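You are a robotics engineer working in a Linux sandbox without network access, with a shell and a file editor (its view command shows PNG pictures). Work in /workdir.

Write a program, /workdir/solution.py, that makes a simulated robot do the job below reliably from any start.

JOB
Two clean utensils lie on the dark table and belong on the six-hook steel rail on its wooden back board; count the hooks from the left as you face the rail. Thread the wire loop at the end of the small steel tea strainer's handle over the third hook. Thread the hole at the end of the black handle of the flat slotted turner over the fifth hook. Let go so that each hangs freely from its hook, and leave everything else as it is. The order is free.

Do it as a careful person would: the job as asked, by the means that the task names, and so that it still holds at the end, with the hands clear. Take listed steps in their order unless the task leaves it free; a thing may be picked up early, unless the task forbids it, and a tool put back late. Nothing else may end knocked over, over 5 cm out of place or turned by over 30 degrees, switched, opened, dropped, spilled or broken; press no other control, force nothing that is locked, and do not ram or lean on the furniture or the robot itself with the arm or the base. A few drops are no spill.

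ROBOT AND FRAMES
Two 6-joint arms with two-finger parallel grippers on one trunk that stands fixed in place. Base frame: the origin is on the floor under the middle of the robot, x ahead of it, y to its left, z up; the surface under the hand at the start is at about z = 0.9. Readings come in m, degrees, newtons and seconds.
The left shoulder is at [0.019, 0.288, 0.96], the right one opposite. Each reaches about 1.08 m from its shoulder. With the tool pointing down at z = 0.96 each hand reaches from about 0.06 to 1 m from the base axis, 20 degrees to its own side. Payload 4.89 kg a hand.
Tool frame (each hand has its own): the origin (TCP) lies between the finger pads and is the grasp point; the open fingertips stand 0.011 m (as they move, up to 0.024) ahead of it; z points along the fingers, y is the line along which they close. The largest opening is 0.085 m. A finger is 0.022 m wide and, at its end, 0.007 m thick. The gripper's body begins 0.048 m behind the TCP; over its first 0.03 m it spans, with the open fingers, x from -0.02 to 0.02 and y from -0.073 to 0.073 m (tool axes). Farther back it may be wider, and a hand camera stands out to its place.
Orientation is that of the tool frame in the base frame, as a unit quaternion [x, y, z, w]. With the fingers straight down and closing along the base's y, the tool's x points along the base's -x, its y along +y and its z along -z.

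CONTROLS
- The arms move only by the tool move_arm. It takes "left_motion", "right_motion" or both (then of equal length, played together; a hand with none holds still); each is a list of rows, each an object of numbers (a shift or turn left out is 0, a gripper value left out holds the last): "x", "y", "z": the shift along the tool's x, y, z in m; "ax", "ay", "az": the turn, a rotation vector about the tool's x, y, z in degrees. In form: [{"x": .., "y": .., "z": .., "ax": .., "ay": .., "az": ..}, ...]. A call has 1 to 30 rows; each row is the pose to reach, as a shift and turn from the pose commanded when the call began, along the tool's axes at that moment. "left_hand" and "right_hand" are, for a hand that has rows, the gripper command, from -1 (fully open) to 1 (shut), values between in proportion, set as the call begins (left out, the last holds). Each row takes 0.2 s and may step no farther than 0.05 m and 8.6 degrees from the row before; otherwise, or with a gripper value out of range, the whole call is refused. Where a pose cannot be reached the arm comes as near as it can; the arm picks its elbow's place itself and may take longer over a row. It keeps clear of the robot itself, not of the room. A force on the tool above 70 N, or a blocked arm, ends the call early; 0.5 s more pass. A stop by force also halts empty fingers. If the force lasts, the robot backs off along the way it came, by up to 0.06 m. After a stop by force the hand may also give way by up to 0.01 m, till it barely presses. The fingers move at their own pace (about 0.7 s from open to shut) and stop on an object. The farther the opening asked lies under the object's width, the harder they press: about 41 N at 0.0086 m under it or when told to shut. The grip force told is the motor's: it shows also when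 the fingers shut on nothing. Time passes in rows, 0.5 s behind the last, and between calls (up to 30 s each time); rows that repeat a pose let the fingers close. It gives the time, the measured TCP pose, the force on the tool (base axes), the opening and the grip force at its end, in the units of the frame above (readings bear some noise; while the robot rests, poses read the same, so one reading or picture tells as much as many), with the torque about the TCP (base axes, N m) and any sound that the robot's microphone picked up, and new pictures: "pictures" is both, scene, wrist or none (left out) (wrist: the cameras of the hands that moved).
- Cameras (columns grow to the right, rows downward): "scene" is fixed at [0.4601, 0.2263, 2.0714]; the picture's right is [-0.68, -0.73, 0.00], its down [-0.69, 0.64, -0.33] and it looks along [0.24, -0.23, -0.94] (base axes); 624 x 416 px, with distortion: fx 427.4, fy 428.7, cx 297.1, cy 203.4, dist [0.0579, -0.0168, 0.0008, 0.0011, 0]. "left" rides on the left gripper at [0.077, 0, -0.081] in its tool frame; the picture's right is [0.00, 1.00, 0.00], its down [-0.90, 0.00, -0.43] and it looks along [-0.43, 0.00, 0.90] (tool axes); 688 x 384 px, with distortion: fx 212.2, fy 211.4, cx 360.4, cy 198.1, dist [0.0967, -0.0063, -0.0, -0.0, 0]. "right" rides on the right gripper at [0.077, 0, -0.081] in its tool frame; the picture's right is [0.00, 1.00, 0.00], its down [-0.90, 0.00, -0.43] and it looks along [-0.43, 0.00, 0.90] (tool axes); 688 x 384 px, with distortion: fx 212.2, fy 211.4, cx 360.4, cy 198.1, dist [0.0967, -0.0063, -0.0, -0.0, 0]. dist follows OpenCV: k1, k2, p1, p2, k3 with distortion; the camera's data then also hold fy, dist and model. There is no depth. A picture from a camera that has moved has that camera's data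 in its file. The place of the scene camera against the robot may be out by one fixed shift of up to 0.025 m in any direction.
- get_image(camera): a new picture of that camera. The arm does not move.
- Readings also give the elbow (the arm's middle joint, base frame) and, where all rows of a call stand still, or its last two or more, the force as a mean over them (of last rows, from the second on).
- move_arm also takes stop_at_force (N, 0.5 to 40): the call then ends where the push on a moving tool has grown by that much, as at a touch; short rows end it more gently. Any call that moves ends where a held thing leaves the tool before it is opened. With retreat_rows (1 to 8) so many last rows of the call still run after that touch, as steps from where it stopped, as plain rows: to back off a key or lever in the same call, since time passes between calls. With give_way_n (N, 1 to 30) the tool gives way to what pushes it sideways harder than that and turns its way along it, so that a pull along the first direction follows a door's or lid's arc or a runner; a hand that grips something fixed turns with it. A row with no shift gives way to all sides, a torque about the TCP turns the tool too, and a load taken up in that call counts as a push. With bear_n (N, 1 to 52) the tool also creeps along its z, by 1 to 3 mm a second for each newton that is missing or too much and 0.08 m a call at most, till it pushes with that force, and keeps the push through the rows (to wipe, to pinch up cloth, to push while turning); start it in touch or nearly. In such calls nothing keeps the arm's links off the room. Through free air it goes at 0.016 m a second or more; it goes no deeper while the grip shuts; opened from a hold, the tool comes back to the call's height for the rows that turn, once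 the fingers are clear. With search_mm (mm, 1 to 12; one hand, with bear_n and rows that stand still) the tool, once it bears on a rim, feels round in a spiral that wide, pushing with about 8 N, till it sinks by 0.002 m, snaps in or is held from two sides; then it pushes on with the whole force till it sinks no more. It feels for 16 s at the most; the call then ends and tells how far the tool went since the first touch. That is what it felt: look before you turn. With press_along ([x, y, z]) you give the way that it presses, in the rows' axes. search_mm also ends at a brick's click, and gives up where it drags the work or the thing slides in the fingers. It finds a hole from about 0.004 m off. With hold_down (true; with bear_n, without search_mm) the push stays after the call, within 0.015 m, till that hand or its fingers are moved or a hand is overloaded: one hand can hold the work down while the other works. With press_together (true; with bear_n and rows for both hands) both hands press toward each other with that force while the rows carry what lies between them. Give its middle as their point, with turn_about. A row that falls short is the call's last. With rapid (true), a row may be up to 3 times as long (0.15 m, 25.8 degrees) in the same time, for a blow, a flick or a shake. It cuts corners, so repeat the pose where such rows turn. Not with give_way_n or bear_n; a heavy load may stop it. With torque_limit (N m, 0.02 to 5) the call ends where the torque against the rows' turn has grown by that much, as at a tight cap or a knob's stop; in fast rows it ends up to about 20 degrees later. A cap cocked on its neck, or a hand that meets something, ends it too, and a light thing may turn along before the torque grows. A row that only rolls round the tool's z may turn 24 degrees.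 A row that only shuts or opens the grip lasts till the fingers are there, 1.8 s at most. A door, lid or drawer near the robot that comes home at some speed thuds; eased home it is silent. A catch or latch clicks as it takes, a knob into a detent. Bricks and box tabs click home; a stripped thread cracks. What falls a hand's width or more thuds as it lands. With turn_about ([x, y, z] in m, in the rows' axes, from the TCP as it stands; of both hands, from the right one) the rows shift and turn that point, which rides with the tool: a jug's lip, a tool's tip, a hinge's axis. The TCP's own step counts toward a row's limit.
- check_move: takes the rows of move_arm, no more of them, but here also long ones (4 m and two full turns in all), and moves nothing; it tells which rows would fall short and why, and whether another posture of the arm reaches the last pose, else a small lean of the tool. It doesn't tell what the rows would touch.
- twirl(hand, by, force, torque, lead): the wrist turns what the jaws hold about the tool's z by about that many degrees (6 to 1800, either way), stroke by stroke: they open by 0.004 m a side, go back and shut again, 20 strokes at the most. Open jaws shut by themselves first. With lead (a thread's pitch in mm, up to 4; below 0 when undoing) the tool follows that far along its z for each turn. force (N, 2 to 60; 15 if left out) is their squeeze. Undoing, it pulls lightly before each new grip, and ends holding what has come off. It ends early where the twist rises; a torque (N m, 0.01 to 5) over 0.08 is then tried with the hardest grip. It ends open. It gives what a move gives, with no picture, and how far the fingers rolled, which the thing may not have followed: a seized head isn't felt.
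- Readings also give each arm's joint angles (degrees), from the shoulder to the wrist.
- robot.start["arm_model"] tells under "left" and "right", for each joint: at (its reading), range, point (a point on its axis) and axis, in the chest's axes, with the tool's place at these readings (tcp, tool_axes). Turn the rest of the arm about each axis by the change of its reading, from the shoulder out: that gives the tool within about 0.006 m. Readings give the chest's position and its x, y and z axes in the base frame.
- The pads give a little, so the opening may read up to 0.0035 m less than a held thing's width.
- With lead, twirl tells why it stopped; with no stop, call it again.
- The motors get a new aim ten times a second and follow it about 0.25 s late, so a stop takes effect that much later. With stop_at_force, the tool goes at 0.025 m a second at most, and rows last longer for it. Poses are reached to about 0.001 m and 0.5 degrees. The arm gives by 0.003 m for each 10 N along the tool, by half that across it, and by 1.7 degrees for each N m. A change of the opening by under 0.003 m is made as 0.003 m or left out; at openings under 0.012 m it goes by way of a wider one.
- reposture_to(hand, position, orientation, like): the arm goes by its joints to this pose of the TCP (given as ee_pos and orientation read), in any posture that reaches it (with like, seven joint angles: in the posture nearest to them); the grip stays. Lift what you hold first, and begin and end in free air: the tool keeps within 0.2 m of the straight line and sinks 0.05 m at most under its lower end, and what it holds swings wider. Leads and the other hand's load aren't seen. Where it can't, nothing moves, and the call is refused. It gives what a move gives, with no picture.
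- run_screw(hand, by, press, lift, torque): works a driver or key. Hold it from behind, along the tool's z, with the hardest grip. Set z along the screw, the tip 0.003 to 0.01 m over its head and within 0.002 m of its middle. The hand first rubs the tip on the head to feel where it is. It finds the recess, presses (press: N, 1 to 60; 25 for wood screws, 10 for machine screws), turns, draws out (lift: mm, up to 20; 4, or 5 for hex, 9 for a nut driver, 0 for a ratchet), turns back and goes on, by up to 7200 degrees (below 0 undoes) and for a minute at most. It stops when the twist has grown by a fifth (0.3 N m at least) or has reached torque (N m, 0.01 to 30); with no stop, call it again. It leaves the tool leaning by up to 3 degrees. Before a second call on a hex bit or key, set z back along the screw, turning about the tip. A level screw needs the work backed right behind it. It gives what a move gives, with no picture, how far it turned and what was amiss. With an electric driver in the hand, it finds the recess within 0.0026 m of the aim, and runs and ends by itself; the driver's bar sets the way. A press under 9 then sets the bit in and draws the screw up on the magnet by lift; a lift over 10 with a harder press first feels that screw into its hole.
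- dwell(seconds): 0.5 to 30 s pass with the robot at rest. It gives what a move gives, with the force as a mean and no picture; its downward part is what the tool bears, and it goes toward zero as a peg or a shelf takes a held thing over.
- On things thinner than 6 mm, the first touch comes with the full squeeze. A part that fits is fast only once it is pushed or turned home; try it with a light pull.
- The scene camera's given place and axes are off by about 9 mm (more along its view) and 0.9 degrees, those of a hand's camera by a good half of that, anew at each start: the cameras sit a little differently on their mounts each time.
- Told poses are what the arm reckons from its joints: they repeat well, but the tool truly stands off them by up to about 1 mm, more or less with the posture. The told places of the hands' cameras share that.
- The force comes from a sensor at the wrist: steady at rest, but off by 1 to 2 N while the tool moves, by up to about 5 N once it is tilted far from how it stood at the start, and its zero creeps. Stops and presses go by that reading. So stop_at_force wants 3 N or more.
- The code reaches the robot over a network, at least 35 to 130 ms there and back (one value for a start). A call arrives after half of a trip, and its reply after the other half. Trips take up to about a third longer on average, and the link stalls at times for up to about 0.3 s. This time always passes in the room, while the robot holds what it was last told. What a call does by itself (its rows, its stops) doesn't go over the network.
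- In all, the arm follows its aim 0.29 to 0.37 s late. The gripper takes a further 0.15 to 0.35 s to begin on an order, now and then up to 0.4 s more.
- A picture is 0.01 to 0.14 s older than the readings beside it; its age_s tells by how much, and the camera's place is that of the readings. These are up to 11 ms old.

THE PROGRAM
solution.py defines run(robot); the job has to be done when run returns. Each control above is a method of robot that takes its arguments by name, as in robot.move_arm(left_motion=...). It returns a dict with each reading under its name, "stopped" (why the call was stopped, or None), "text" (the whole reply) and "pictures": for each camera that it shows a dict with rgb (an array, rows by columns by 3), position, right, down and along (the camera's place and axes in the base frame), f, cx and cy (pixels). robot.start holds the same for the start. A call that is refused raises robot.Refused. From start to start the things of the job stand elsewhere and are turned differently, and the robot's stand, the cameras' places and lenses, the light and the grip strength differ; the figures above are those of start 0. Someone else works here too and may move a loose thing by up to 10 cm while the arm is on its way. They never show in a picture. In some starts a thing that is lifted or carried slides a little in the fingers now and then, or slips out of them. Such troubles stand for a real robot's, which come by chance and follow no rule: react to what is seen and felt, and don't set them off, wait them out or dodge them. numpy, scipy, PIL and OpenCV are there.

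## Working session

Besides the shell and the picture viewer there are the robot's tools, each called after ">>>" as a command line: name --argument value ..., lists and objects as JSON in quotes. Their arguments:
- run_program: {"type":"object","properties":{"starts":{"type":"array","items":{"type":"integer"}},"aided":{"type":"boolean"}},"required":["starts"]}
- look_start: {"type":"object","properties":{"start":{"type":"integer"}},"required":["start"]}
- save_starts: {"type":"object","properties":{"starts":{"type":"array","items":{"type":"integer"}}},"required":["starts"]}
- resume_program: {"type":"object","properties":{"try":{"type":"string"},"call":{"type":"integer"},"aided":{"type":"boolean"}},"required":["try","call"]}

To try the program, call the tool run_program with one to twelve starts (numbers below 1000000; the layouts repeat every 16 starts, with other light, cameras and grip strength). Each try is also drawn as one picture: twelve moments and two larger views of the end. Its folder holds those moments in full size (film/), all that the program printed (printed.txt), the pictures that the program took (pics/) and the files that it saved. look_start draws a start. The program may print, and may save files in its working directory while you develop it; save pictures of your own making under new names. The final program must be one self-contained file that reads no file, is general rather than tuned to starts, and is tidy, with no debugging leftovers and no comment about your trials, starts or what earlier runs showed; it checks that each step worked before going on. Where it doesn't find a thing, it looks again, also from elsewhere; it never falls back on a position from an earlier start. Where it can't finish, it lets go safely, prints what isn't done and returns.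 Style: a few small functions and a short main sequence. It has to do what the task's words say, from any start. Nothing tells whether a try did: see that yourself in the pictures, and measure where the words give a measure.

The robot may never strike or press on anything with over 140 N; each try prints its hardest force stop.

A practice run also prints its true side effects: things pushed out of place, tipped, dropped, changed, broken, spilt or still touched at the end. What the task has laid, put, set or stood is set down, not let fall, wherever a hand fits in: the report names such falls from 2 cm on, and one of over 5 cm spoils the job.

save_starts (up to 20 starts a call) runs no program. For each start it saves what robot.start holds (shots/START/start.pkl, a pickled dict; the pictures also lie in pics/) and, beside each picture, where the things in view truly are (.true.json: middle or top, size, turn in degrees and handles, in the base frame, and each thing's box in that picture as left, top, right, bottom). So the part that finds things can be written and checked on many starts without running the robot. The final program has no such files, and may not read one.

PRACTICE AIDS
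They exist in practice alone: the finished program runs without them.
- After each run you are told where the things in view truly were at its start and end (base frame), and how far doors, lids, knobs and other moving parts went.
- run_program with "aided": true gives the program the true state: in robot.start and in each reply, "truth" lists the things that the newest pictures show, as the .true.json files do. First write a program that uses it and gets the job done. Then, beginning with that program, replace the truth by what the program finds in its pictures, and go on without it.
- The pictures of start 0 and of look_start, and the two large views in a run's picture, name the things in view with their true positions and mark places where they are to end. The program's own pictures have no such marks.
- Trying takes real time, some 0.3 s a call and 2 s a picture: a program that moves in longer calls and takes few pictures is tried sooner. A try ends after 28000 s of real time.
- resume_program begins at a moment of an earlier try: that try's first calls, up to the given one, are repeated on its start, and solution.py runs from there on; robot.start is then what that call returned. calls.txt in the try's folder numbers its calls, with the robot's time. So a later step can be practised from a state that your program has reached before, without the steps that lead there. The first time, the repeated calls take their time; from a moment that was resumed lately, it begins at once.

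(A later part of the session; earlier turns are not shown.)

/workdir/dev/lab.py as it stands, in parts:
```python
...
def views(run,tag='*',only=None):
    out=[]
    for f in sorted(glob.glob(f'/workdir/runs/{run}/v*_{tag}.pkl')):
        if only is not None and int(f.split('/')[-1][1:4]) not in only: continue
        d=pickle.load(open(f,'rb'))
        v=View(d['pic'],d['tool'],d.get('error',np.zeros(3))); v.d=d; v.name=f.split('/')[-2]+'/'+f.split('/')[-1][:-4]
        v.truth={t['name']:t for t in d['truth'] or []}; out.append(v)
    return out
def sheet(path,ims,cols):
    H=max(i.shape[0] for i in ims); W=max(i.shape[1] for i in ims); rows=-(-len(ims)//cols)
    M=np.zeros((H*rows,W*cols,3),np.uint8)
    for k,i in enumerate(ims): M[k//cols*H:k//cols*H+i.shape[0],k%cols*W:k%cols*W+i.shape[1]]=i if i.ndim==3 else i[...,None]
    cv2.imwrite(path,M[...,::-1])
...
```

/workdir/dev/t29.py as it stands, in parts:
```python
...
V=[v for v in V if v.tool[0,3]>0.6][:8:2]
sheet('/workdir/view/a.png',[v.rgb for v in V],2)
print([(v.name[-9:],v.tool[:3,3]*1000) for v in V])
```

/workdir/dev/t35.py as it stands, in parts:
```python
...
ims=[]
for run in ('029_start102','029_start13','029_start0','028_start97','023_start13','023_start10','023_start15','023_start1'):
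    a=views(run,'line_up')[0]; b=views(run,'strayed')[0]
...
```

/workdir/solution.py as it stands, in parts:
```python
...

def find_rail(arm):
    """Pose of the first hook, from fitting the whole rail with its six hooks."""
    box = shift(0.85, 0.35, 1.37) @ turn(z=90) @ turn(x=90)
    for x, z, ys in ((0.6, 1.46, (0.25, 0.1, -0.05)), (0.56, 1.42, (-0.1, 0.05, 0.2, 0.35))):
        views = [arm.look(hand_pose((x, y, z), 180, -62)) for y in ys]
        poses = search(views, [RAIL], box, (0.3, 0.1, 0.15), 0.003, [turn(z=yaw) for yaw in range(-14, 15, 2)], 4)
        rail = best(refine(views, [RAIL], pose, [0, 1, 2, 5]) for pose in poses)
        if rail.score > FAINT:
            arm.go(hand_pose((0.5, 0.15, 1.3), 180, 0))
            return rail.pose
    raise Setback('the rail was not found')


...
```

>>> run_program --starts '[160,161,162,163,164,166,167,168,169,170,171,173]'

```text
start 160: the program ran to its end; ended at 607 s after 323 calls; force stops 0; side effects: none; picture: runs/031_start160/film.png
truly, at the start (base frame, m): tea strainer middle [0.435, 0.083, 0.924], turned 61.0 degrees; third utensil rail hook top [0.874, 0.129, 1.365], turned -92.0 degrees; turner middle [0.569, 0.161, 0.91], turned 88.0 degrees; fifth utensil rail hook top [0.866, -0.071, 1.365], turned -92.0 degrees; vinegar bottle cap middle [0.399, -0.332, 1.043], turned -85.0 degrees
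truly, at the end (base frame, m): tea strainer middle [0.866, 0.129, 1.274], turned -6.0 degrees; third utensil rail hook top [0.874, 0.129, 1.365], turned -92.0 degrees; turner middle [0.869, -0.071, 1.206], turned 4.0 degrees; fifth utensil rail hook top [0.866, -0.071, 1.365], turned -92.0 degrees; oil bottle cap middle [0.395, -0.442, 1.063], turned -91.0 degrees; dressing mixer head middle [0.678, -0.614, 1.22], slid to 0.0 (shut 0.0, open 0.128); vinegar bottle cap middle [0.399, -0.332, 1.043], turned -85.0 degrees; tomato middle [0.776, 0.13, 0.926]; dressing mixer spindle middle [0.663, -0.613, 1.085], turned to 0.0 degrees (shut 0.0, open 360.0); tomato middle [0.78, 0.224, 0.926]; bread roll middle [0.682, 0.387, 0.923]; tomato middle [0.773, 0.03, 0.926]; oil bottle middle [0.395, -0.442, 0.984], turned -91.0 degrees; dressing jar lid middle [0.394, -0.202, 0.984], turned -101.0 degrees; vinaigrette pump knob middle [0.828, -0.37, 1.157], slid to -0.0 (shut 0.0, open 0.04); vinegar bottle middle [0.399, -0.332, 0.974], turned -85.0 degrees
truly, parts that move: dressing mixer head slides from 0 (shut) to 128 (open) mm: 0 at the start, 0 to 0 on the way, 0 at the end; dressing mixer spindle turns from 0 (shut) to 360 (open) degrees: 0 at the start, 0 to 0 on the way, 0 at the end; vinaigrette pump knob slides from 0 (shut) to 40 (open) mm: -0 at the start, -0 to -0 on the way, -0 at the end; topping jar clasp turns from 0 (shut) to 100 (open) degrees: 0 at the start, 0 to 0 on the way, 0 at the end; topping jar clasp turns from 0 (shut) to 100 (open) degrees: 0 at the start, 0 to 0 on the way, 0 at the end; topping jar clasp turns from 0 (shut) to 100 (open) degrees: 0 at the start, 0 to 0 on the way, 0 at the end; topping jar clasp turns from 0 (shut) to 100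 (open) degrees: 0 at the start, 0 to 0 on the way, 0 at the end; topping jar clasp turns from 0 (shut) to 100 (open) degrees: 0 at the start, 0 to 0 on the way, 0 at the end
Setback with the slotted turner: it slipped out of the fingers.
Setback with the slotted turner: it slipped out of the fingers.
Setback with the slotted turner: it slipped out of the fingers.
Setback with the slotted turner: it slipped out of the fingers.
Setback with the slotted turner: it slipped out of the fingers.
Setback with the slotted turner: it slipped out of the fingers.
Setback with the slotted turner: it slipped out of the fingers.

start 161: the program ran to its end; ended at 525 s after 281 calls; force stops 0; side effects: none; picture: runs/031_start161/film.png
truly, at the start (base frame, m): tea strainer middle [0.294, -0.087, 0.924], turned -148.0 degrees; third utensil rail hook top [0.81, 0.154, 1.365], turned -87.0 degrees; turner middle [0.374, 0.282, 0.91], turned -45.0 degrees; fifth utensil rail hook top [0.821, -0.046, 1.365], turned -87.0 degrees; vinegar bottle cap middle [0.381, -0.351, 1.043], turned -78.0 degrees
truly, at the end (base frame, m): tea strainer middle [0.798, 0.153, 1.274], turned 4.0 degrees; third utensil rail hook top [0.81, 0.154, 1.365], turned -87.0 degrees; turner middle [0.825, -0.046, 1.206], turned 2.0 degrees; fifth utensil rail hook top [0.821, -0.046, 1.365], turned -87.0 degrees; dressing mixer head middle [0.686, -0.604, 1.22], slid to 0.0 (shut 0.0, open 0.128); oil bottle cap middle [0.387, -0.46, 1.063], turned -85.0 degrees; tomato middle [0.713, 0.146, 0.926]; tomato middle [0.707, 0.239, 0.926]; vinegar bottle cap middle [0.381, -0.351, 1.043], turned -78.0 degrees; tomato middle [0.719, 0.046, 0.926]; bread roll middle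 [0.595, 0.392, 0.923]; slotted spoon middle [0.805, 0.254, 1.207], turned 176.0 degrees; dressing mixer spindle middle [0.67, -0.605, 1.085], turned to 0.0 degrees (shut 0.0, open 360.0); vinaigrette pump knob middle [0.812, -0.347, 1.157], slid to -0.0 (shut 0.0, open 0.04); oil bottle middle [0.387, -0.46, 0.984], turned -85.0 degrees; whisk middle [0.801, 0.347, 1.222], turned 95.0 degrees
truly, parts that move: dressing mixer head slides from 0 (shut) to 128 (open) mm: 0 at the start, 0 to 0 on the way, 0 at the end; dressing mixer spindle turns from 0 (shut) to 360 (open) degrees: 0 at the start, 0 to 0 on the way, 0 at the end; vinaigrette pump knob slides from 0 (shut) to 40 (open) mm: -0 at the start, -0 to -0 on the way, -0 at the end; topping jar clasp turns from 0 (shut) to 100 (open) degrees: 0 at the start, 0 to 0 on the way, 0 at the end; topping jar clasp turns from 0 (shut) to 100 (open) degrees: 0 at the start, 0 to 0 on the way, 0 at the end; topping jar lid turns from 0 (shut) to 125 (open) degrees: -0 at the start, -0 to -0 on the way, -0 at the end; topping jar lid turns from 0 (shut) to 125 (open) degrees: -0 at the start, -0 to -0 on the way, -0 at the end; topping jar clasp turns from 0 (shut) to 100 (open) degrees: 0 at the start, 0 to 0 on the way, 0 at the end
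Setback with the tea strainer: it slipped out of the fingers.
Setback with the slotted turner: it slipped out of the fingers.
Setback with the slotted turner: it slipped out of the fingers.
Setback with the slotted turner: it slipped out of the fingers.
Setback with the slotted turner: it slipped out of the fingers.

start 162: the program ran to its end; ended at 353 s after 191 calls; force stops 0; side effects: none; picture: runs/031_start162/film.png
truly, at the start (base frame, m): tea strainer middle [0.41, -0.094, 0.924], turned 148.0 degrees; third utensil rail hook top [0.889, 0.128, 1.365], turned -90.0 degrees; turner middle [0.471, 0.294, 0.91], turned 108.0 degrees; fifth utensil rail hook top [0.889, -0.072, 1.365], turned -90.0 degrees
truly, at the end (base frame, m): tea strainer middle [0.882, 0.128, 1.274], turned -6.0 degrees; third utensil rail hook top [0.889, 0.128, 1.365], turned -90.0 degrees; turner middle [0.891, -0.072, 1.206], turned 2.0 degrees; fifth utensil rail hook top [0.889, -0.072, 1.365], turned -90.0 degrees; oil bottle cap middle [0.435, -0.464, 1.063], turned -88.0 degrees; vinegar bottle cap middle [0.434, -0.354, 1.043], turned -82.0 degrees; dressing mixer head middle [0.726, -0.623, 1.22], slid to 0.0 (shut 0.0, open 0.128); bread roll middle [0.685, 0.377, 0.923]; tomato middle [0.791, 0.125, 0.926]; tomato middle [0.79, 0.219, 0.926]; oil bottle middle [0.435, -0.464, 0.984], turned -88.0 degrees; tomato middle [0.792, 0.025, 0.926]; dressing mixer spindle middle [0.71, -0.623, 1.085], turned to 0.0 degrees (shut 0.0, open 360.0); vinegar bottle middle [0.434, -0.354, 0.974], turned -82.0 degrees; dressing jar lid middle [0.424, -0.224, 0.984], turned -99.0 degrees; slotted spoon middle [0.889, 0.228, 1.207], turned 173.0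 degrees
truly, parts that move: dressing mixer head slides from 0 (shut) to 128 (open) mm: 0 at the start, 0 to 0 on the way, 0 at the end; dressing mixer spindle turns from 0 (shut) to 360 (open) degrees: 0 at the start, 0 to 0 on the way, 0 at the end; vinaigrette pump knob slides from 0 (shut) to 40 (open) mm: -0 at the start, -0 to -0 on the way, -0 at the end; topping jar clasp turns from 0 (shut) to 100 (open) degrees: 0 at the start, 0 to 0 on the way, 0 at the end; topping jar clasp turns from 0 (shut) to 100 (open) degrees: 0 at the start, 0 to 0 on the way, 0 at the end; topping jar clasp turns from 0 (shut) to 100 (open) degrees: 0 at the start, 0 to 0 on the way, 0 at the end; topping jar lid turns from 0 (shut) to 125 (open) degrees: -0 at the start, -0 to -0 on the way, -0 at the end; topping jar clasp turns from 0 (shut) to 100 (open) degrees: 0 at the start, 0 to 0 on the way, 0 at the end
Setback with the tea strainer: it has been moved.

start 163: the program ran to its end; ended at 382 s after 198 calls; force stops 0; side effects: none; picture: runs/031_start163/film.png
truly, at the start (base frame, m): tea strainer middle [0.375, 0.051, 0.924], turned -117.0 degrees; third utensil rail hook top [0.895, 0.094, 1.365], turned -95.0 degrees; turner middle [0.61, 0.114, 0.91], turned 98.0 degrees; fifth utensil rail hook top [0.878, -0.105, 1.365], turned -95.0 degrees
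truly, at the end (base frame, m): tea strainer middle [0.889, 0.095, 1.274], turned -7.0 degrees; third utensil rail hook top [0.895, 0.094, 1.365], turned -95.0 degrees; turner middle [0.88, -0.105, 1.206], turned -12.0 degrees; fifth utensil rail hook top [0.878, -0.105, 1.365], turned -95.0 degrees; oil bottle cap middle [0.391, -0.456, 1.063], turned -93.0 degrees; dressing mixer head middle [0.667, -0.639, 1.22], slid to 0.0 (shut 0.0, open 0.128); vinegar bottle cap middle [0.401, -0.346, 1.043], turned -87.0 degrees; dressing mixer spindle middle [0.652, -0.638, 1.085], turned to 0.0 degrees (shut 0.0, open 360.0); bread roll middle [0.714, 0.36, 0.923]; tomato middle [0.797, 0.1, 0.926]; tomato middle [0.805, 0.193, 0.926]; oil bottle middle [0.391, -0.456, 0.984], turned -93.0 degrees; vinaigrette pump knob middle [0.827, -0.402, 1.157], slid to -0.0 (shut 0.0, open 0.04); dressing jar lid middle [0.401, -0.216, 0.984], turned -104.0 degrees; tomato middle [0.79, 0.0, 0.926]; vinegar bottle middle [0.401, -0.346, 0.974], turned -87.0 degrees
truly, parts that move: dressing mixer head slides from 0 (shut) to 128 (open) mm: 0 at the start, 0 to 0 on the way, 0 at the end; dressing mixer spindle turns from 0 (shut) to 360 (open) degrees: 0 at the start, 0 to 0 on the way, 0 at the end; vinaigrette pump knob slides from 0 (shut) to 40 (open) mm: -0 at the start, -0 to -0 on the way, -0 at the end; topping jar clasp turns from 0 (shut) to 100 (open) degrees: 0 at the start, 0 to 0 on the way, 0 at the end; topping jar clasp turns from 0 (shut) to 100 (open) degrees: 0 at the start, 0 to 0 on the way, 0 at the end; topping jar clasp turns from 0 (shut) to 100 (open) degrees: 0 at the start, 0 to 0 on the way, 0 at the end; topping jar lid turns from 0 (shut) to 125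 (open) degrees: -0 at the start, -0 to -0 on the way, -0 at the end; topping jar clasp turns from 0 (shut) to 100 (open) degrees: 0 at the start, 0 to 0 on the way, 0 at the end
Setback with the tea strainer: it has been moved.

start 164: the program ran to its end; ended at 310 s after 172 calls; force stops 0; side effects: none; picture: runs/031_start164/film.png
truly, at the start (base frame, m): tea strainer middle [0.304, 0.219, 0.924], turned 89.0 degrees; third utensil rail hook top [0.829, 0.147, 1.365], turned -86.0 degrees; turner middle [0.534, 0.094, 0.91], turned 74.0 degrees; fifth utensil rail hook top [0.841, -0.053, 1.365], turned -86.0 degrees; vinegar bottle cap middle [0.405, -0.361, 1.043], turned -79.0 degrees; oil bottle cap middle [0.412, -0.471, 1.063], turned -85.0 degrees; dressing jar lid middle [0.386, -0.232, 0.984], turned -95.0 degrees; vinegar bottle middle [0.405, -0.361, 0.974], turned -79.0 degrees; dressing jar middle [0.386, -0.232, 0.944], turned -95.0 degrees; vinaigrette pump knob middle [0.835, -0.354, 1.157], slid to -0.0 (shut 0.0, open 0.04); oil bottle middle [0.412, -0.471, 0.984], turned -85.0 degrees; beet dressing pump knob middle [0.823, -0.164, 1.157], slid to -0.0 (shut 0.0, open 0.04); dressing mixer head middle [0.712, -0.612, 1.22], slid to 0.0 (shut 0.0, open 0.128); vinaigrette pump middle [0.735, -0.36, 1.003], turned -86.0 degrees; beet dressing pump middle [0.723, -0.17, 1.003], turned -86.0 degrees; dressing mixer spindle middle [0.696, -0.613, 1.085], turned to 0.0 degrees (shut 0.0, open 360.0)
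truly, at the end (base frame, m): tea strainer middle [0.819, 0.146, 1.274], turned 3.0 degrees; third utensil rail hook top [0.829, 0.147, 1.365], turned -86.0 degrees; turner middle [0.845, -0.052, 1.206], turned 3.0 degrees; fifth utensil rail hook top [0.841, -0.053, 1.365], turned -86.0 degrees; oil bottle cap middle [0.412, -0.471, 1.063], turned -85.0 degrees; vinegar bottle cap middle [0.405, -0.361, 1.043], turned -79.0 degrees; dressing mixer head middle [0.712, -0.612, 1.22], slid to 0.0 (shut 0.0, open 0.128); tomato middle [0.731, 0.138, 0.926]; tomato middle [0.725, 0.232, 0.926]; bread roll middle [0.611, 0.384, 0.923]; tomato middle [0.738, 0.038, 0.926]; slotted spoon middle [0.823, 0.247, 1.207], turned 176.0 degrees; dressing mixer spindle middle [0.696, -0.613, 1.085], turned to 0.0 degrees (shut 0.0, open 360.0); oil bottle middle [0.412, -0.471, 0.984], turned -85.0 degrees; vinegar bottle middle [0.405, -0.361, 0.974], turned -79.0 degrees; whisk middle [0.817, 0.34, 1.222], turned 96.0 degrees
truly, parts that move: vinaigrette pump knob slides from 0 (shut) to 40 (open) mm: -0 at the start, -0 to -0 on the way, -0 at the end; beet dressing pump knob slides from 0 (shut) to 40 (open) mm: -0 at the start, -0 to -0 on the way, -0 at the end; dressing mixer head slides from 0 (shut) to 128 (open) mm: 0 at the start, 0 to 0 on the way, 0 at the end; dressing mixer spindle turns from 0 (shut) to 360 (open) degrees: 0 at the start, 0 to 0 on the way, 0 at the end; topping jar clasp turns from 0 (shut) to 100 (open) degrees: 0 at the start, 0 to 0 on the way, 0 at the end; topping jar lid turns from 0 (shut) to 125 (open) degrees: -0 at the start, -0 to -0 on the way, -0 at the end; topping jar clasp turns from 0 (shut) to 100 (open) degrees: 0 at the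 start, 0 to 0 on the way, 0 at the end; topping jar clasp turns from 0 (shut) to 100 (open) degrees: 0 at the start, 0 to 0 on the way, 0 at the end

start 166: the program ran to its end; ended at 346 s after 178 calls; force stops 0; side effects: none; picture: runs/031_start166/film.png
truly, at the start (base frame, m): tea strainer middle [0.473, 0.079, 0.924], turned -117.0 degrees; third utensil rail hook top [0.864, 0.141, 1.365], turned -90.0 degrees; turner middle [0.634, 0.097, 0.91], turned 85.0 degrees; fifth utensil rail hook top [0.865, -0.059, 1.365], turned -90.0 degrees; vinegar bottle cap middle [0.409, -0.339, 1.043], turned -82.0 degrees
truly, at the end (base frame, m): tea strainer middle [0.859, 0.142, 1.273], turned -2.0 degrees; third utensil rail hook top [0.864, 0.141, 1.365], turned -90.0 degrees; turner middle [0.867, -0.058, 1.206], turned -4.0 degrees; fifth utensil rail hook top [0.865, -0.059, 1.365], turned -90.0 degrees; oil bottle cap middle [0.409, -0.449, 1.063], turned -88.0 degrees; dressing mixer head middle [0.699, -0.609, 1.22], slid to 0.0 (shut 0.0, open 0.128); vinegar bottle cap middle [0.409, -0.339, 1.043], turned -82.0 degrees; tomato middle [0.767, 0.139, 0.926]; tomato middle [0.766, 0.233, 0.926]; bread roll middle [0.662, 0.391, 0.923]; tomato middle [0.767, 0.039, 0.926]; dressing mixer spindle middle [0.684, -0.609, 1.085], turned to 0.0 degrees (shut 0.0, open 360.0); oil bottle middle [0.409, -0.449, 0.984], turned -88.0 degrees; dressing jar lid middle [0.399, -0.209, 0.984], turned -99.0 degrees; slotted spoon middle [0.865, 0.241, 1.207], turned 173.0 degrees; vinegar bottle middle [0.409, -0.339, 0.974], turned -82.0 degrees
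truly, parts that move: dressing mixer head slides from 0 (shut) to 128 (open) mm: 0 at the start, 0 to 0 on the way, 0 at the end; dressing mixer spindle turns from 0 (shut) to 360 (open) degrees: 0 at the start, 0 to 0 on the way, 0 at the end; vinaigrette pump knob slides from 0 (shut) to 40 (open) mm: -0 at the start, -0 to -0 on the way, -0 at the end; topping jar clasp turns from 0 (shut) to 100 (open) degrees: 0 at the start, 0 to 0 on the way, 0 at the end; topping jar clasp turns from 0 (shut) to 100 (open) degrees: 0 at the start, 0 to 0 on the way, 0 at the end; topping jar clasp turns from 0 (shut) to 100 (open) degrees: 0 at the start, 0 to 0 on the way, 0 at the end; topping jar clasp turns from 0 (shut) to 100 (open) degrees: 0 at the start, 0 to 0 on the way, 0 at the end; topping jar clasp turns from 0 (shut) to 100 (open) degrees: 0 at the start, 0 to 0 on the way, 0 at the end

start 167: the program ran to its end; ended at 375 s after 193 calls; force stops 0; side effects: none; picture: runs/031_start167/film.png
truly, at the start (base frame, m): tea strainer middle [0.444, 0.114, 0.924], turned 77.0 degrees; third utensil rail hook top [0.869, 0.035, 1.365], turned -96.0 degrees; turner middle [0.568, 0.089, 0.91], turned 84.0 degrees; fifth utensil rail hook top [0.847, -0.164, 1.365], turned -96.0 degrees
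truly, at the end (base frame, m): tea strainer middle [0.859, 0.036, 1.274], turned -10.0 degrees; third utensil rail hook top [0.869, 0.035, 1.365], turned -96.0 degrees; turner middle [0.85, -0.164, 1.206], turned -1.0 degrees; fifth utensil rail hook top [0.847, -0.164, 1.365], turned -96.0 degrees; oil bottle cap middle [0.35, -0.5, 1.063], turned -95.0 degrees; dressing mixer head middle [0.621, -0.692, 1.22], slid to 0.0 (shut 0.0, open 0.128); vinegar bottle cap middle [0.362, -0.391, 1.043], turned -89.0 degrees; bread roll middle [0.696, 0.306, 0.923]; vinaigrette pump knob middle [0.787, -0.459, 1.157], slid to -0.0 (shut 0.0, open 0.04); tomato middle [0.782, 0.136, 0.926]; tomato middle [0.772, 0.043, 0.926]; dressing mixer spindle middle [0.605, -0.69, 1.085], turned to 0.0 degrees (shut 0.0, open 360.0); slotted spoon middle [0.881, 0.134, 1.207], turned 166.0 degrees; tomato middle [0.761, -0.056, 0.926]; oil bottle middle [0.35, -0.5, 0.984], turned -95.0 degrees; vinegar bottle middle [0.362, -0.391, 0.974], turned -89.0 degrees
truly, parts that move: dressing mixer head slides from 0 (shut) to 128 (open) mm: 0 at the start, 0 to 0 on the way, 0 at the end; vinaigrette pump knob slides from 0 (shut) to 40 (open) mm: -0 at the start, -0 to -0 on the way, -0 at the end; dressing mixer spindle turns from 0 (shut) to 360 (open) degrees: 0 at the start, 0 to 0 on the way, 0 at the end; beet dressing pump knob slides from 0 (shut) to 40 (open) mm: -0 at the start, -0 to -0 on the way, -0 at the end; topping jar clasp turns from 0 (shut) to 100 (open) degrees: 0 at the start, 0 to 0 on the way, 0 at the end; topping jar lid turns from 0 (shut) to 125 (open) degrees: -0 at the start, -0 to -0 on the way, -0 at the end; topping jar clasp turns from 0 (shut) to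 100 (open) degrees: 0 at the start, 0 to 0 on the way, 0 at the end; topping jar clasp turns from 0 (shut) to 100 (open) degrees: 0 at the start, 0 to 0 on the way, 0 at the end
Setback with the tea strainer: it slipped out of the fingers.

start 168: the program ran to its end; ended at 295 s after 172 calls; force stops 0; side effects: none; picture: runs/031_start168/film.png
truly, at the start (base frame, m): tea strainer middle [0.411, 0.165, 0.924], turned 67.0 degrees; third utensil rail hook top [0.851, 0.046, 1.365], turned -93.0 degrees; turner middle [0.533, 0.058, 0.91], turned 84.0 degrees; fifth utensil rail hook top [0.84, -0.154, 1.365], turned -93.0 degrees; topping jar clasp middle [0.776, -0.282, 1.621], turned to 0.0 degrees (shut 0.0, open 100.0); topping jar clasp middle [0.786, -0.109, 1.621], turned to 0.0 degrees (shut 0.0, open 100.0); cress rusk middle [0.822, -0.283, 1.549], turned -139.0 degrees; flax rusk middle [0.833, -0.113, 1.549], turned -58.0 degrees; cress rusk middle [0.822, -0.282, 1.566], turned 73.0 degrees; topping jar middle [0.822, -0.285, 1.581], turned -93.0 degrees; topping jar middle [0.832, -0.112, 1.581], turned -93.0 degrees; flax rusk middle [0.835, -0.109, 1.566], turned -40.0 degrees; cress rusk middle [0.823, -0.283, 1.583], turned 51.0 degrees; flax rusk middle [0.833, -0.112, 1.583], turned -162.0 degrees; topping jar lid middle [0.822, -0.285, 1.633], turned to -0.0 degrees (shut 0.0, open 125.0); topping jar lid middle [0.832, -0.112, 1.633], turned to -0.0 degrees (shut 0.0, open 125.0)
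truly, at the end (base frame, m): tea strainer middle [0.844, 0.046, 1.273], turned 0.0 degrees; third utensil rail hook top [0.851, 0.046, 1.365], turned -93.0 degrees; turner middle [0.844, -0.155, 1.206], turned -18.0 degrees; fifth utensil rail hook top [0.84, -0.154, 1.365], turned -93.0 degrees; oil bottle cap middle [0.365, -0.52, 1.063], turned -91.0 degrees; bread roll middle [0.662, 0.306, 0.923]; vinegar bottle cap middle [0.371, -0.41, 1.043], turned -85.0 degrees; dressing mixer head middle [0.647, -0.695, 1.22], slid to 0.0 (shut 0.0, open 0.128); tomato middle [0.758, 0.142, 0.926]; tomato middle [0.753, 0.048, 0.926]; vinaigrette pump knob middle [0.799, -0.452, 1.157], slid to -0.0 (shut 0.0, open 0.04); slotted spoon middle [0.856, 0.145, 1.207], turned 170.0 degrees; tomato middle [0.748, -0.052, 0.926]; dressing mixer spindle middle [0.631, -0.694, 1.085], turned to 0.0 degrees (shut 0.0, open 360.0); bread roll middle [0.788, 0.299, 0.923]; vinegar bottle middle [0.371, -0.41, 0.974], turned -85.0 degrees
truly, parts that move: topping jar clasp turns from 0 (shut) to 100 (open) degrees: 0 at the start, 0 to 0 on the way, 0 at the end; topping jar clasp turns from 0 (shut) to 100 (open) degrees: 0 at the start, 0 to 0 on the way, 0 at the end; topping jar lid turns from 0 (shut) to 125 (open) degrees: -0 at the start, -0 to -0 on the way, -0 at the end; topping jar lid turns from 0 (shut) to 125 (open) degrees: -0 at the start, -0 to -0 on the way, -0 at the end; dressing mixer head slides from 0 (shut) to 128 (open) mm: 0 at the start, 0 to 0 on the way, 0 at the end; vinaigrette pump knob slides from 0 (shut) to 40 (open) mm: -0 at the start, -0 to -0 on the way, -0 at the end; dressing mixer spindle turns from 0 (shut) to 360 (open) degrees: 0 at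 the start, 0 to 0 on the way, 0 at the end; beet dressing pump knob slides from 0 (shut) to 40 (open) mm: -0 at the start, -0 to -0 on the way, -0 at the end

start 169: the program ran to its end; ended at 372 s after 184 calls; force stops 0; side effects: none; picture: runs/031_start169/film.png
truly, at the start (base frame, m): tea strainer middle [0.584, -0.039, 0.924], turned 124.0 degrees; third utensil rail hook top [0.886, 0.06, 1.365], turned -94.0 degrees; turner middle [0.524, 0.299, 0.91], turned -81.0 degrees; fifth utensil rail hook top [0.872, -0.14, 1.365], turned -94.0 degrees
truly, at the end (base frame, m): tea strainer middle [0.88, 0.061, 1.273], turned -9.0 degrees; third utensil rail hook top [0.886, 0.06, 1.365], turned -94.0 degrees; turner middle [0.875, -0.14, 1.206], turned -7.0 degrees; fifth utensil rail hook top [0.872, -0.14, 1.365], turned -94.0 degrees; oil bottle cap middle [0.391, -0.497, 1.063], turned -92.0 degrees; vinegar bottle cap middle [0.398, -0.388, 1.043], turned -86.0 degrees; dressing mixer head middle [0.669, -0.677, 1.22], slid to 0.0 (shut 0.0, open 0.128); bread roll middle [0.701, 0.323, 0.923]; tomato middle [0.794, 0.158, 0.926]; tomato middle [0.788, 0.064, 0.926]; vinaigrette pump knob middle [0.826, -0.437, 1.157], slid to -0.0 (shut 0.0, open 0.04); oil bottle middle [0.391, -0.497, 0.984], turned -92.0 degrees; vinegar bottle middle [0.398, -0.388, 0.974], turned -86.0 degrees; dressing mixer spindle middle [0.654, -0.676, 1.085], turned to 0.0 degrees (shut 0.0, open 360.0); dressing jar lid middle [0.397, -0.257, 0.984], turned -103.0 degrees; tomato middle [0.782, -0.036, 0.926]
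truly, parts that move: dressing mixer head slides from 0 (shut) to 128 (open) mm: 0 at the start, 0 to 0 on the way, 0 at the end; vinaigrette pump knob slides from 0 (shut) to 40 (open) mm: -0 at the start, -0 to -0 on the way, -0 at the end; dressing mixer spindle turns from 0 (shut) to 360 (open) degrees: 0 at the start, 0 to 0 on the way, 0 at the end; beet dressing pump knob slides from 0 (shut) to 40 (open) mm: -0 at the start, -0 to -0 on the way, -0 at the end; topping jar clasp turns from 0 (shut) to 100 (open) degrees: 0 at the start, 0 to 0 on the way, 0 at the end; topping jar clasp turns from 0 (shut) to 100 (open) degrees: 0 at the start, 0 to 0 on the way, 0 at the end; topping jar clasp turns from 0 (shut) to 100 (open) degrees: 0 at the start, 0 to 0 on the way, 0 at the end; topping jar lid turns from 0 (shut) to 125 (open) degrees: -0 at the start, -0 to -0 on the way, -0 at the end

start 170: the program ran to its end; ended at 1615 s after 572 calls; force stops 0; side effects: none; picture: runs/031_start170/film.png
truly, at the start (base frame, m): tea strainer middle [0.426, -0.098, 0.924], turned -24.0 degrees; third utensil rail hook top [0.873, 0.091, 1.365], turned -96.0 degrees; turner middle [0.511, 0.19, 0.91], turned -76.0 degrees; fifth utensil rail hook top [0.853, -0.108, 1.365], turned -96.0 degrees; vinegar bottle cap middle [0.371, -0.341, 1.043], turned -88.0 degrees; dressing jar lid middle [0.374, -0.21, 0.984], turned -105.0 degrees
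truly, at the end (base frame, m): tea strainer middle [0.861, 0.093, 1.274], turned -8.0 degrees; third utensil rail hook top [0.873, 0.091, 1.365], turned -96.0 degrees; turner middle [0.856, -0.108, 1.206], turned -12.0 degrees; fifth utensil rail hook top [0.853, -0.108, 1.365], turned -96.0 degrees; dressing mixer head middle [0.633, -0.638, 1.22], slid to 0.0 (shut 0.0, open 0.128); oil bottle cap middle [0.36, -0.45, 1.063], turned -94.0 degrees; vinegar bottle cap middle [0.371, -0.341, 1.043], turned -88.0 degrees; dressing mixer spindle middle [0.617, -0.637, 1.085], turned to 0.0 degrees (shut 0.0, open 360.0); vinaigrette pump knob middle [0.797, -0.404, 1.157], slid to -0.0 (shut 0.0, open 0.04); bread roll middle [0.696, 0.36, 0.923]; tomato middle [0.787, 0.191, 0.926]; tomato middle [0.792, 0.094, 0.926]; tomato middle [0.766, -0.001, 0.926]; oil bottle middle [0.36, -0.45, 0.984], turned -94.0 degrees; dressing jar lid middle [0.374, -0.21, 0.984], turned -105.0 degrees; slotted spoon middle [0.883, 0.191, 1.207], turned 167.0 degrees
truly, parts that move: dressing mixer head slides from 0 (shut) to 128 (open) mm: 0 at the start, 0 to 0 on the way, 0 at the end; dressing mixer spindle turns from 0 (shut) to 360 (open) degrees: 0 at the start, 0 to 0 on the way, 0 at the end; vinaigrette pump knob slides from 0 (shut) to 40 (open) mm: -0 at the start, -0 to -0 on the way, -0 at the end; beet dressing pump knob slides from 0 (shut) to 40 (open) mm: -0 at the start, -0 to -0 on the way, -0 at the end; topping jar clasp turns from 0 (shut) to 100 (open) degrees: 0 at the start, 0 to 0 on the way, 0 at the end; topping jar clasp turns from 0 (shut) to 100 (open) degrees: 0 at the start, 0 to 0 on the way, 0 at the end; topping jar clasp turns from 0 (shut)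 to 100 (open) degrees: 0 at the start, 0 to 0 on the way, 0 at the end; topping jar lid turns from 0 (shut) to 125 (open) degrees: -0 at the start, -0 to -0 on the way, -0 at the end
Setback with the tea strainer: it slipped out of the fingers.
Setback with the tea strainer: it has to be gripped anew.
Setback with the tea strainer: it slipped out of the fingers.
Setback with the tea strainer: it slipped out of the fingers.
Setback with the tea strainer: it has to be gripped anew.
Setback with the tea strainer: it slipped out of the fingers.
Setback with the tea strainer: it slipped out of the fingers.
Setback with the tea strainer: it slipped out of the fingers.
Setback with the tea strainer: it slipped out of the fingers.
Setback with the tea strainer: it slid too far in the fingers.
Setback with the tea strainer: it slipped out of the fingers.
Setback with the tea strainer: it slipped out of the fingers.
Setback with the slotted turner: it slipped out of the fingers.

start 171: the program ran to its end; ended at 320 s after 174 calls; force stops 0; side effects: none; picture: runs/031_start171/film.png
truly, at the start (base frame, m): tea strainer middle [0.39, -0.009, 0.924], turned -125.0 degrees; third utensil rail hook top [0.882, 0.07, 1.365], turned -97.0 degrees; turner middle [0.532, 0.306, 0.91], turned -83.0 degrees; fifth utensil rail hook top [0.859, -0.128, 1.365], turned -97.0 degrees; vinegar bottle cap middle [0.374, -0.354, 1.043], turned -89.0 degrees
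truly, at the end (base frame, m): tea strainer middle [0.875, 0.071, 1.274], turned -6.0 degrees; third utensil rail hook top [0.882, 0.07, 1.365], turned -97.0 degrees; turner middle [0.862, -0.128, 1.206], turned -3.0 degrees; fifth utensil rail hook top [0.859, -0.128, 1.365], turned -97.0 degrees; dressing mixer head middle [0.631, -0.656, 1.22], slid to 0.0 (shut 0.0, open 0.128); oil bottle cap middle [0.361, -0.464, 1.063], turned -95.0 degrees; vinegar bottle cap middle [0.374, -0.354, 1.043], turned -89.0 degrees; bread roll middle [0.709, 0.342, 0.923]; vinaigrette pump knob middle [0.799, -0.423, 1.157], slid to -0.0 (shut 0.0, open 0.04); dressing mixer spindle middle [0.616, -0.654, 1.085], turned to 0.0 degrees (shut 0.0, open 360.0); tomato middle [0.784, 0.079, 0.926]; tomato middle [0.795, 0.172, 0.926]; tomato middle [0.773, -0.021, 0.926]; oil bottle middle [0.361, -0.464, 0.984], turned -95.0 degrees; vinegar bottle middle [0.374, -0.354, 0.974], turned -89.0 degrees; dressing jar lid middle [0.379, -0.224, 0.984], turned -106.0 degrees
truly, parts that move: dressing mixer head slides from 0 (shut) to 128 (open) mm: 0 at the start, 0 to 0 on the way, 0 at the end; vinaigrette pump knob slides from 0 (shut) to 40 (open) mm: -0 at the start, -0 to -0 on the way, -0 at the end; dressing mixer spindle turns from 0 (shut) to 360 (open) degrees: 0 at the start, 0 to 0 on the way, 0 at the end; beet dressing pump knob slides from 0 (shut) to 40 (open) mm: -0 at the start, -0 to -0 on the way, -0 at the end; topping jar clasp turns from 0 (shut) to 100 (open) degrees: 0 at the start, 0 to 0 on the way, 0 at the end; topping jar clasp turns from 0 (shut) to 100 (open) degrees: 0 at the start, 0 to 0 on the way, 0 at the end; topping jar clasp turns from 0 (shut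) to 100 (open) degrees: 0 at the start, 0 to 0 on the way, 0 at the end; topping jar lid turns from 0 (shut) to 125 (open) degrees: -0 at the start, -0 to -0 on the way, -0 at the end

start 173: the program ran to its end; ended at 318 s after 174 calls; force stops 0; side effects: none; picture: runs/031_start173/film.png
truly, at the start (base frame, m): tea strainer middle [0.45, 0.115, 0.924], turned -91.0 degrees; third utensil rail hook top [0.841, 0.101, 1.365], turned -92.0 degrees; turner middle [0.587, 0.11, 0.91], turned -101.0 degrees; fifth utensil rail hook top [0.836, -0.099, 1.365], turned -92.0 degrees; topping jar clasp middle [0.78, -0.056, 1.621], turned to 0.0 degrees (shut 0.0, open 100.0)
truly, at the end (base frame, m): tea strainer middle [0.834, 0.101, 1.274], turned -5.0 degrees; third utensil rail hook top [0.841, 0.101, 1.365], turned -92.0 degrees; turner middle [0.838, -0.1, 1.206], turned -20.0 degrees; fifth utensil rail hook top [0.836, -0.099, 1.365], turned -92.0 degrees; dressing mixer head middle [0.654, -0.644, 1.22], slid to 0.0 (shut 0.0, open 0.128); oil bottle cap middle [0.368, -0.476, 1.063], turned -90.0 degrees; vinegar bottle cap middle [0.371, -0.366, 1.043], turned -84.0 degrees; tomato middle [0.744, 0.101, 0.926]; bread roll middle [0.647, 0.357, 0.923]; tomato middle [0.746, 0.195, 0.926]; tomato middle [0.741, 0.001, 0.926]; slotted spoon middle [0.845, 0.201, 1.207], turned 171.0 degrees; vinaigrette pump knob middle [0.801, -0.398, 1.157], slid to -0.0 (shut 0.0, open 0.04); dressing mixer spindle middle [0.638, -0.644, 1.085], turned to 0.0 degrees (shut 0.0, open 360.0); chia rusk middle [0.816, -0.4, 1.549], turned 134.0 degrees; topping jar clasp middle [0.771, -0.398, 1.621], turned to 0.0 degrees (shut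 0.0, open 100.0)
truly, parts that move: topping jar clasp turns from 0 (shut) to 100 (open) degrees: 0 at the start, 0 to 0 on the way, 0 at the end; dressing mixer head slides from 0 (shut) to 128 (open) mm: 0 at the start, 0 to 0 on the way, 0 at the end; dressing mixer spindle turns from 0 (shut) to 360 (open) degrees: 0 at the start, 0 to 0 on the way, 0 at the end; vinaigrette pump knob slides from 0 (shut) to 40 (open) mm: -0 at the start, -0 to -0 on the way, -0 at the end; topping jar clasp turns from 0 (shut) to 100 (open) degrees: 0 at the start, 0 to 0 on the way, 0 at the end; topping jar clasp turns from 0 (shut) to 100 (open) degrees: 0 at the start, 0 to 0 on the way, 0 at the end; topping jar clasp turns from 0 (shut) to 100 (open) degrees: 0 at the start, 0 to 0 on the way, 0 at the end; topping jar lid turns from 0 (shut) to 125 (open) degrees: -0 at the start, -0 to -0 on the way, -0 at the end
```

View /workdir/runs/031_start170/film.png

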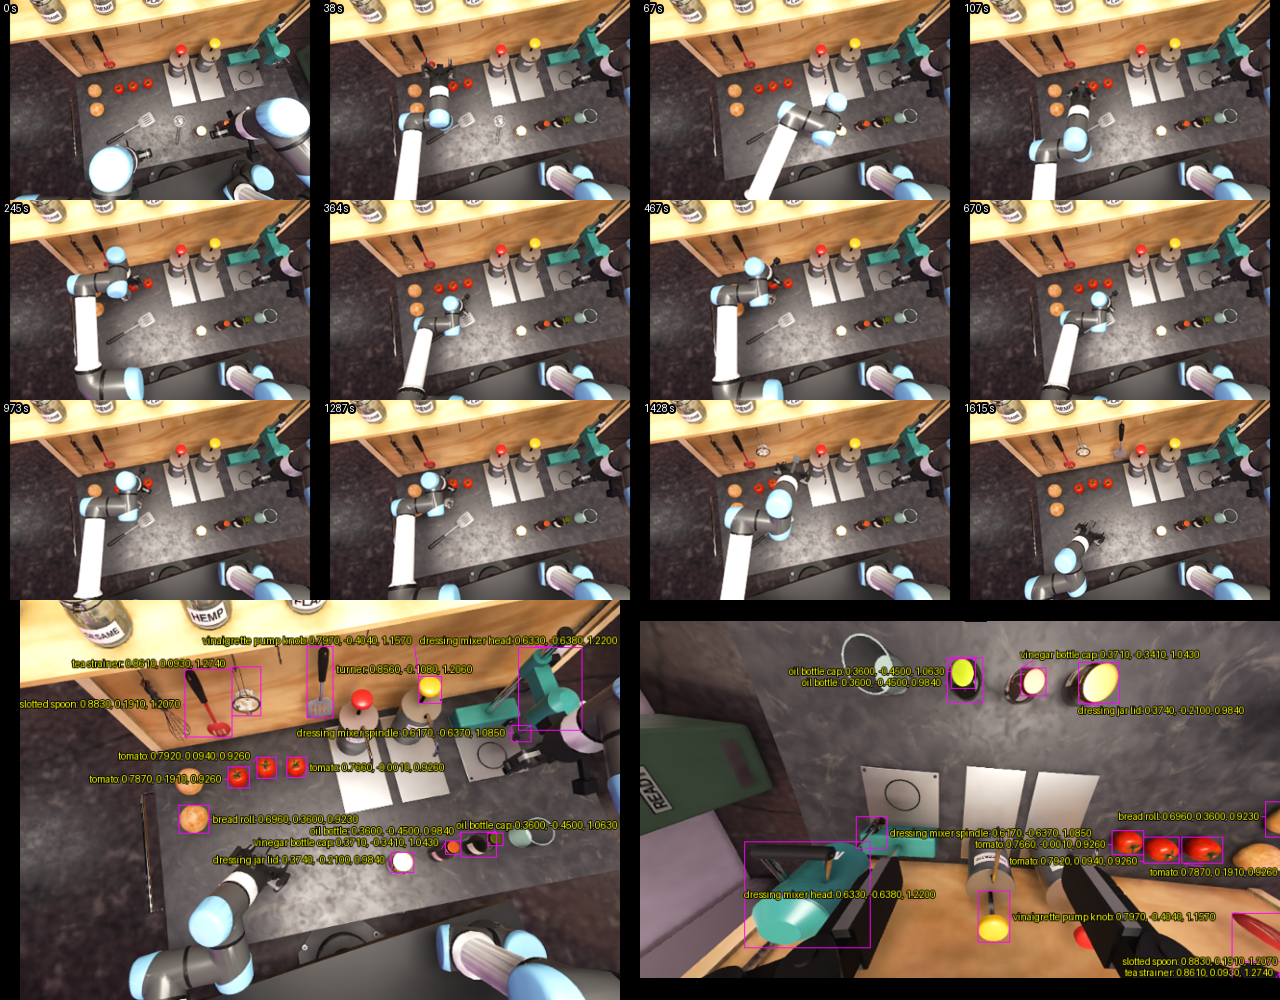

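```bash
cd /workdir; ls runs/031_start170/film; head -c 900 runs/031_start170/calls.txt; echo; grep -c "" runs/031_start170/calls.txt; grep -h "slipped" runs/031_*/printed.txt | sort | uniq -c; grep -l slipped runs/031_*/printed.txt; grep -il "block" runs/031_*/calls.txt
```

```text
00_0s.png
01_38s.png
02_67s.png
03_107s.png
04_245s.png
05_364s.png
06_467s.png
07_670s.png
08_973s.png
09_1287s.png
10_1428s.png
11_1615s.png
1 3.1 s move_arm
2 5.2 s move_arm
3 5.3 s get_image
4 8.2 s move_arm
5 8.3 s get_image
6 10.9 s move_arm
7 11.0 s get_image
8 13.4 s move_arm
9 13.5 s get_image
10 19.3 s move_arm
11 25.8 s move_arm
12 28.5 s move_arm
13 30.9 s move_arm
14 30.9 s get_image
15 32.9 s move_arm
16 33.0 s get_image
17 35.3 s move_arm
18 38.0 s move_arm
19 40.7 s move_arm
20 42.2 s move_arm
21 44.4 s move_arm
22 46.5 s move_arm
23 49.4 s move_arm
24 55.5 s move_arm
25 57.0 s move_arm
26 57.1 s get_image
27 58.9 s move_arm
28 59.0 s get_image
29 66.7 s move_arm
30 68.6 s move_arm
31 68.7 s get_image
32 70.5 s move_arm
33 70.5 s get_image
34 77.1 s move_arm
35 78.4 s move_arm
36 78.5 s get_image
37 83.5 s move_arm
38 84.8 s move_arm
39 84.9 s get_image
40 88.6 s move_arm
41 90.7 s move_arm
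42 93.6 s move_arm
43 95.5 s move_arm
44 101.2 s move_arm
45 107.2 s move_arm
46 109.7 s move_arm
47 111.8 s move_arm
48 11
572
     12 Setback with the slotted turner: it slipped out of the fingers.
     11 Setback with the tea strainer: it slipped out of the fingers.
runs/031_start160/printed.txt
runs/031_start161/printed.txt
runs/031_start167/printed.txt
runs/031_start170/printed.txt
```

```bash
cd /workdir/dev; cat > t37.py <<'E'
from lab import *
seen=set()
for v in views('023_start10','find_rail')+views('023_start10','study'):
    seen|={tuple(t['centre']) for t in v.d['truth'] if t['name']=='tomato'}
print(sorted(seen))
ims=[]
for r in sorted(glob.glob('/workdir/runs/031_*')):
    f=sorted(glob.glob(r+'/pics/*_left.png'))[-1]
    im=cv2.imread(f)[:,60:510,::-1].copy(); cv2.putText(im,r[-3:],(5,20),0,0.7,(255,255,255),2); ims.append(cv2.resize(im,None,fx=0.8,fy=0.8,interpolation=cv2.INTER_AREA))
sheet('/workdir/view/a.png',ims,4)
E
python3 t37.py; cmp ../solution.py ../runs/031_start160/solution.py && echo same
```

```text
[]
same
```

View /workdir/view/a.png

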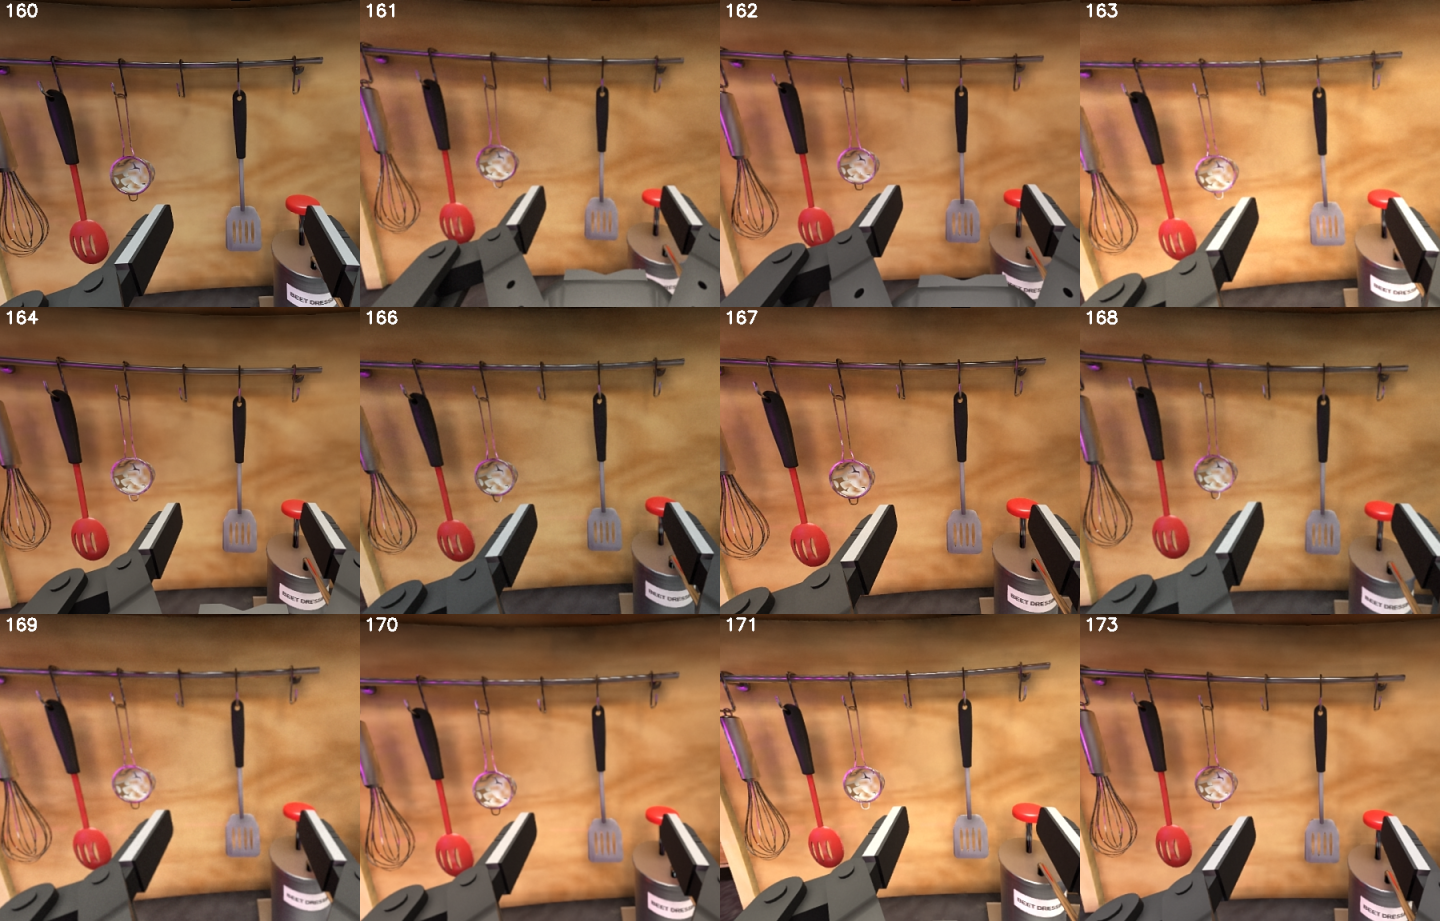

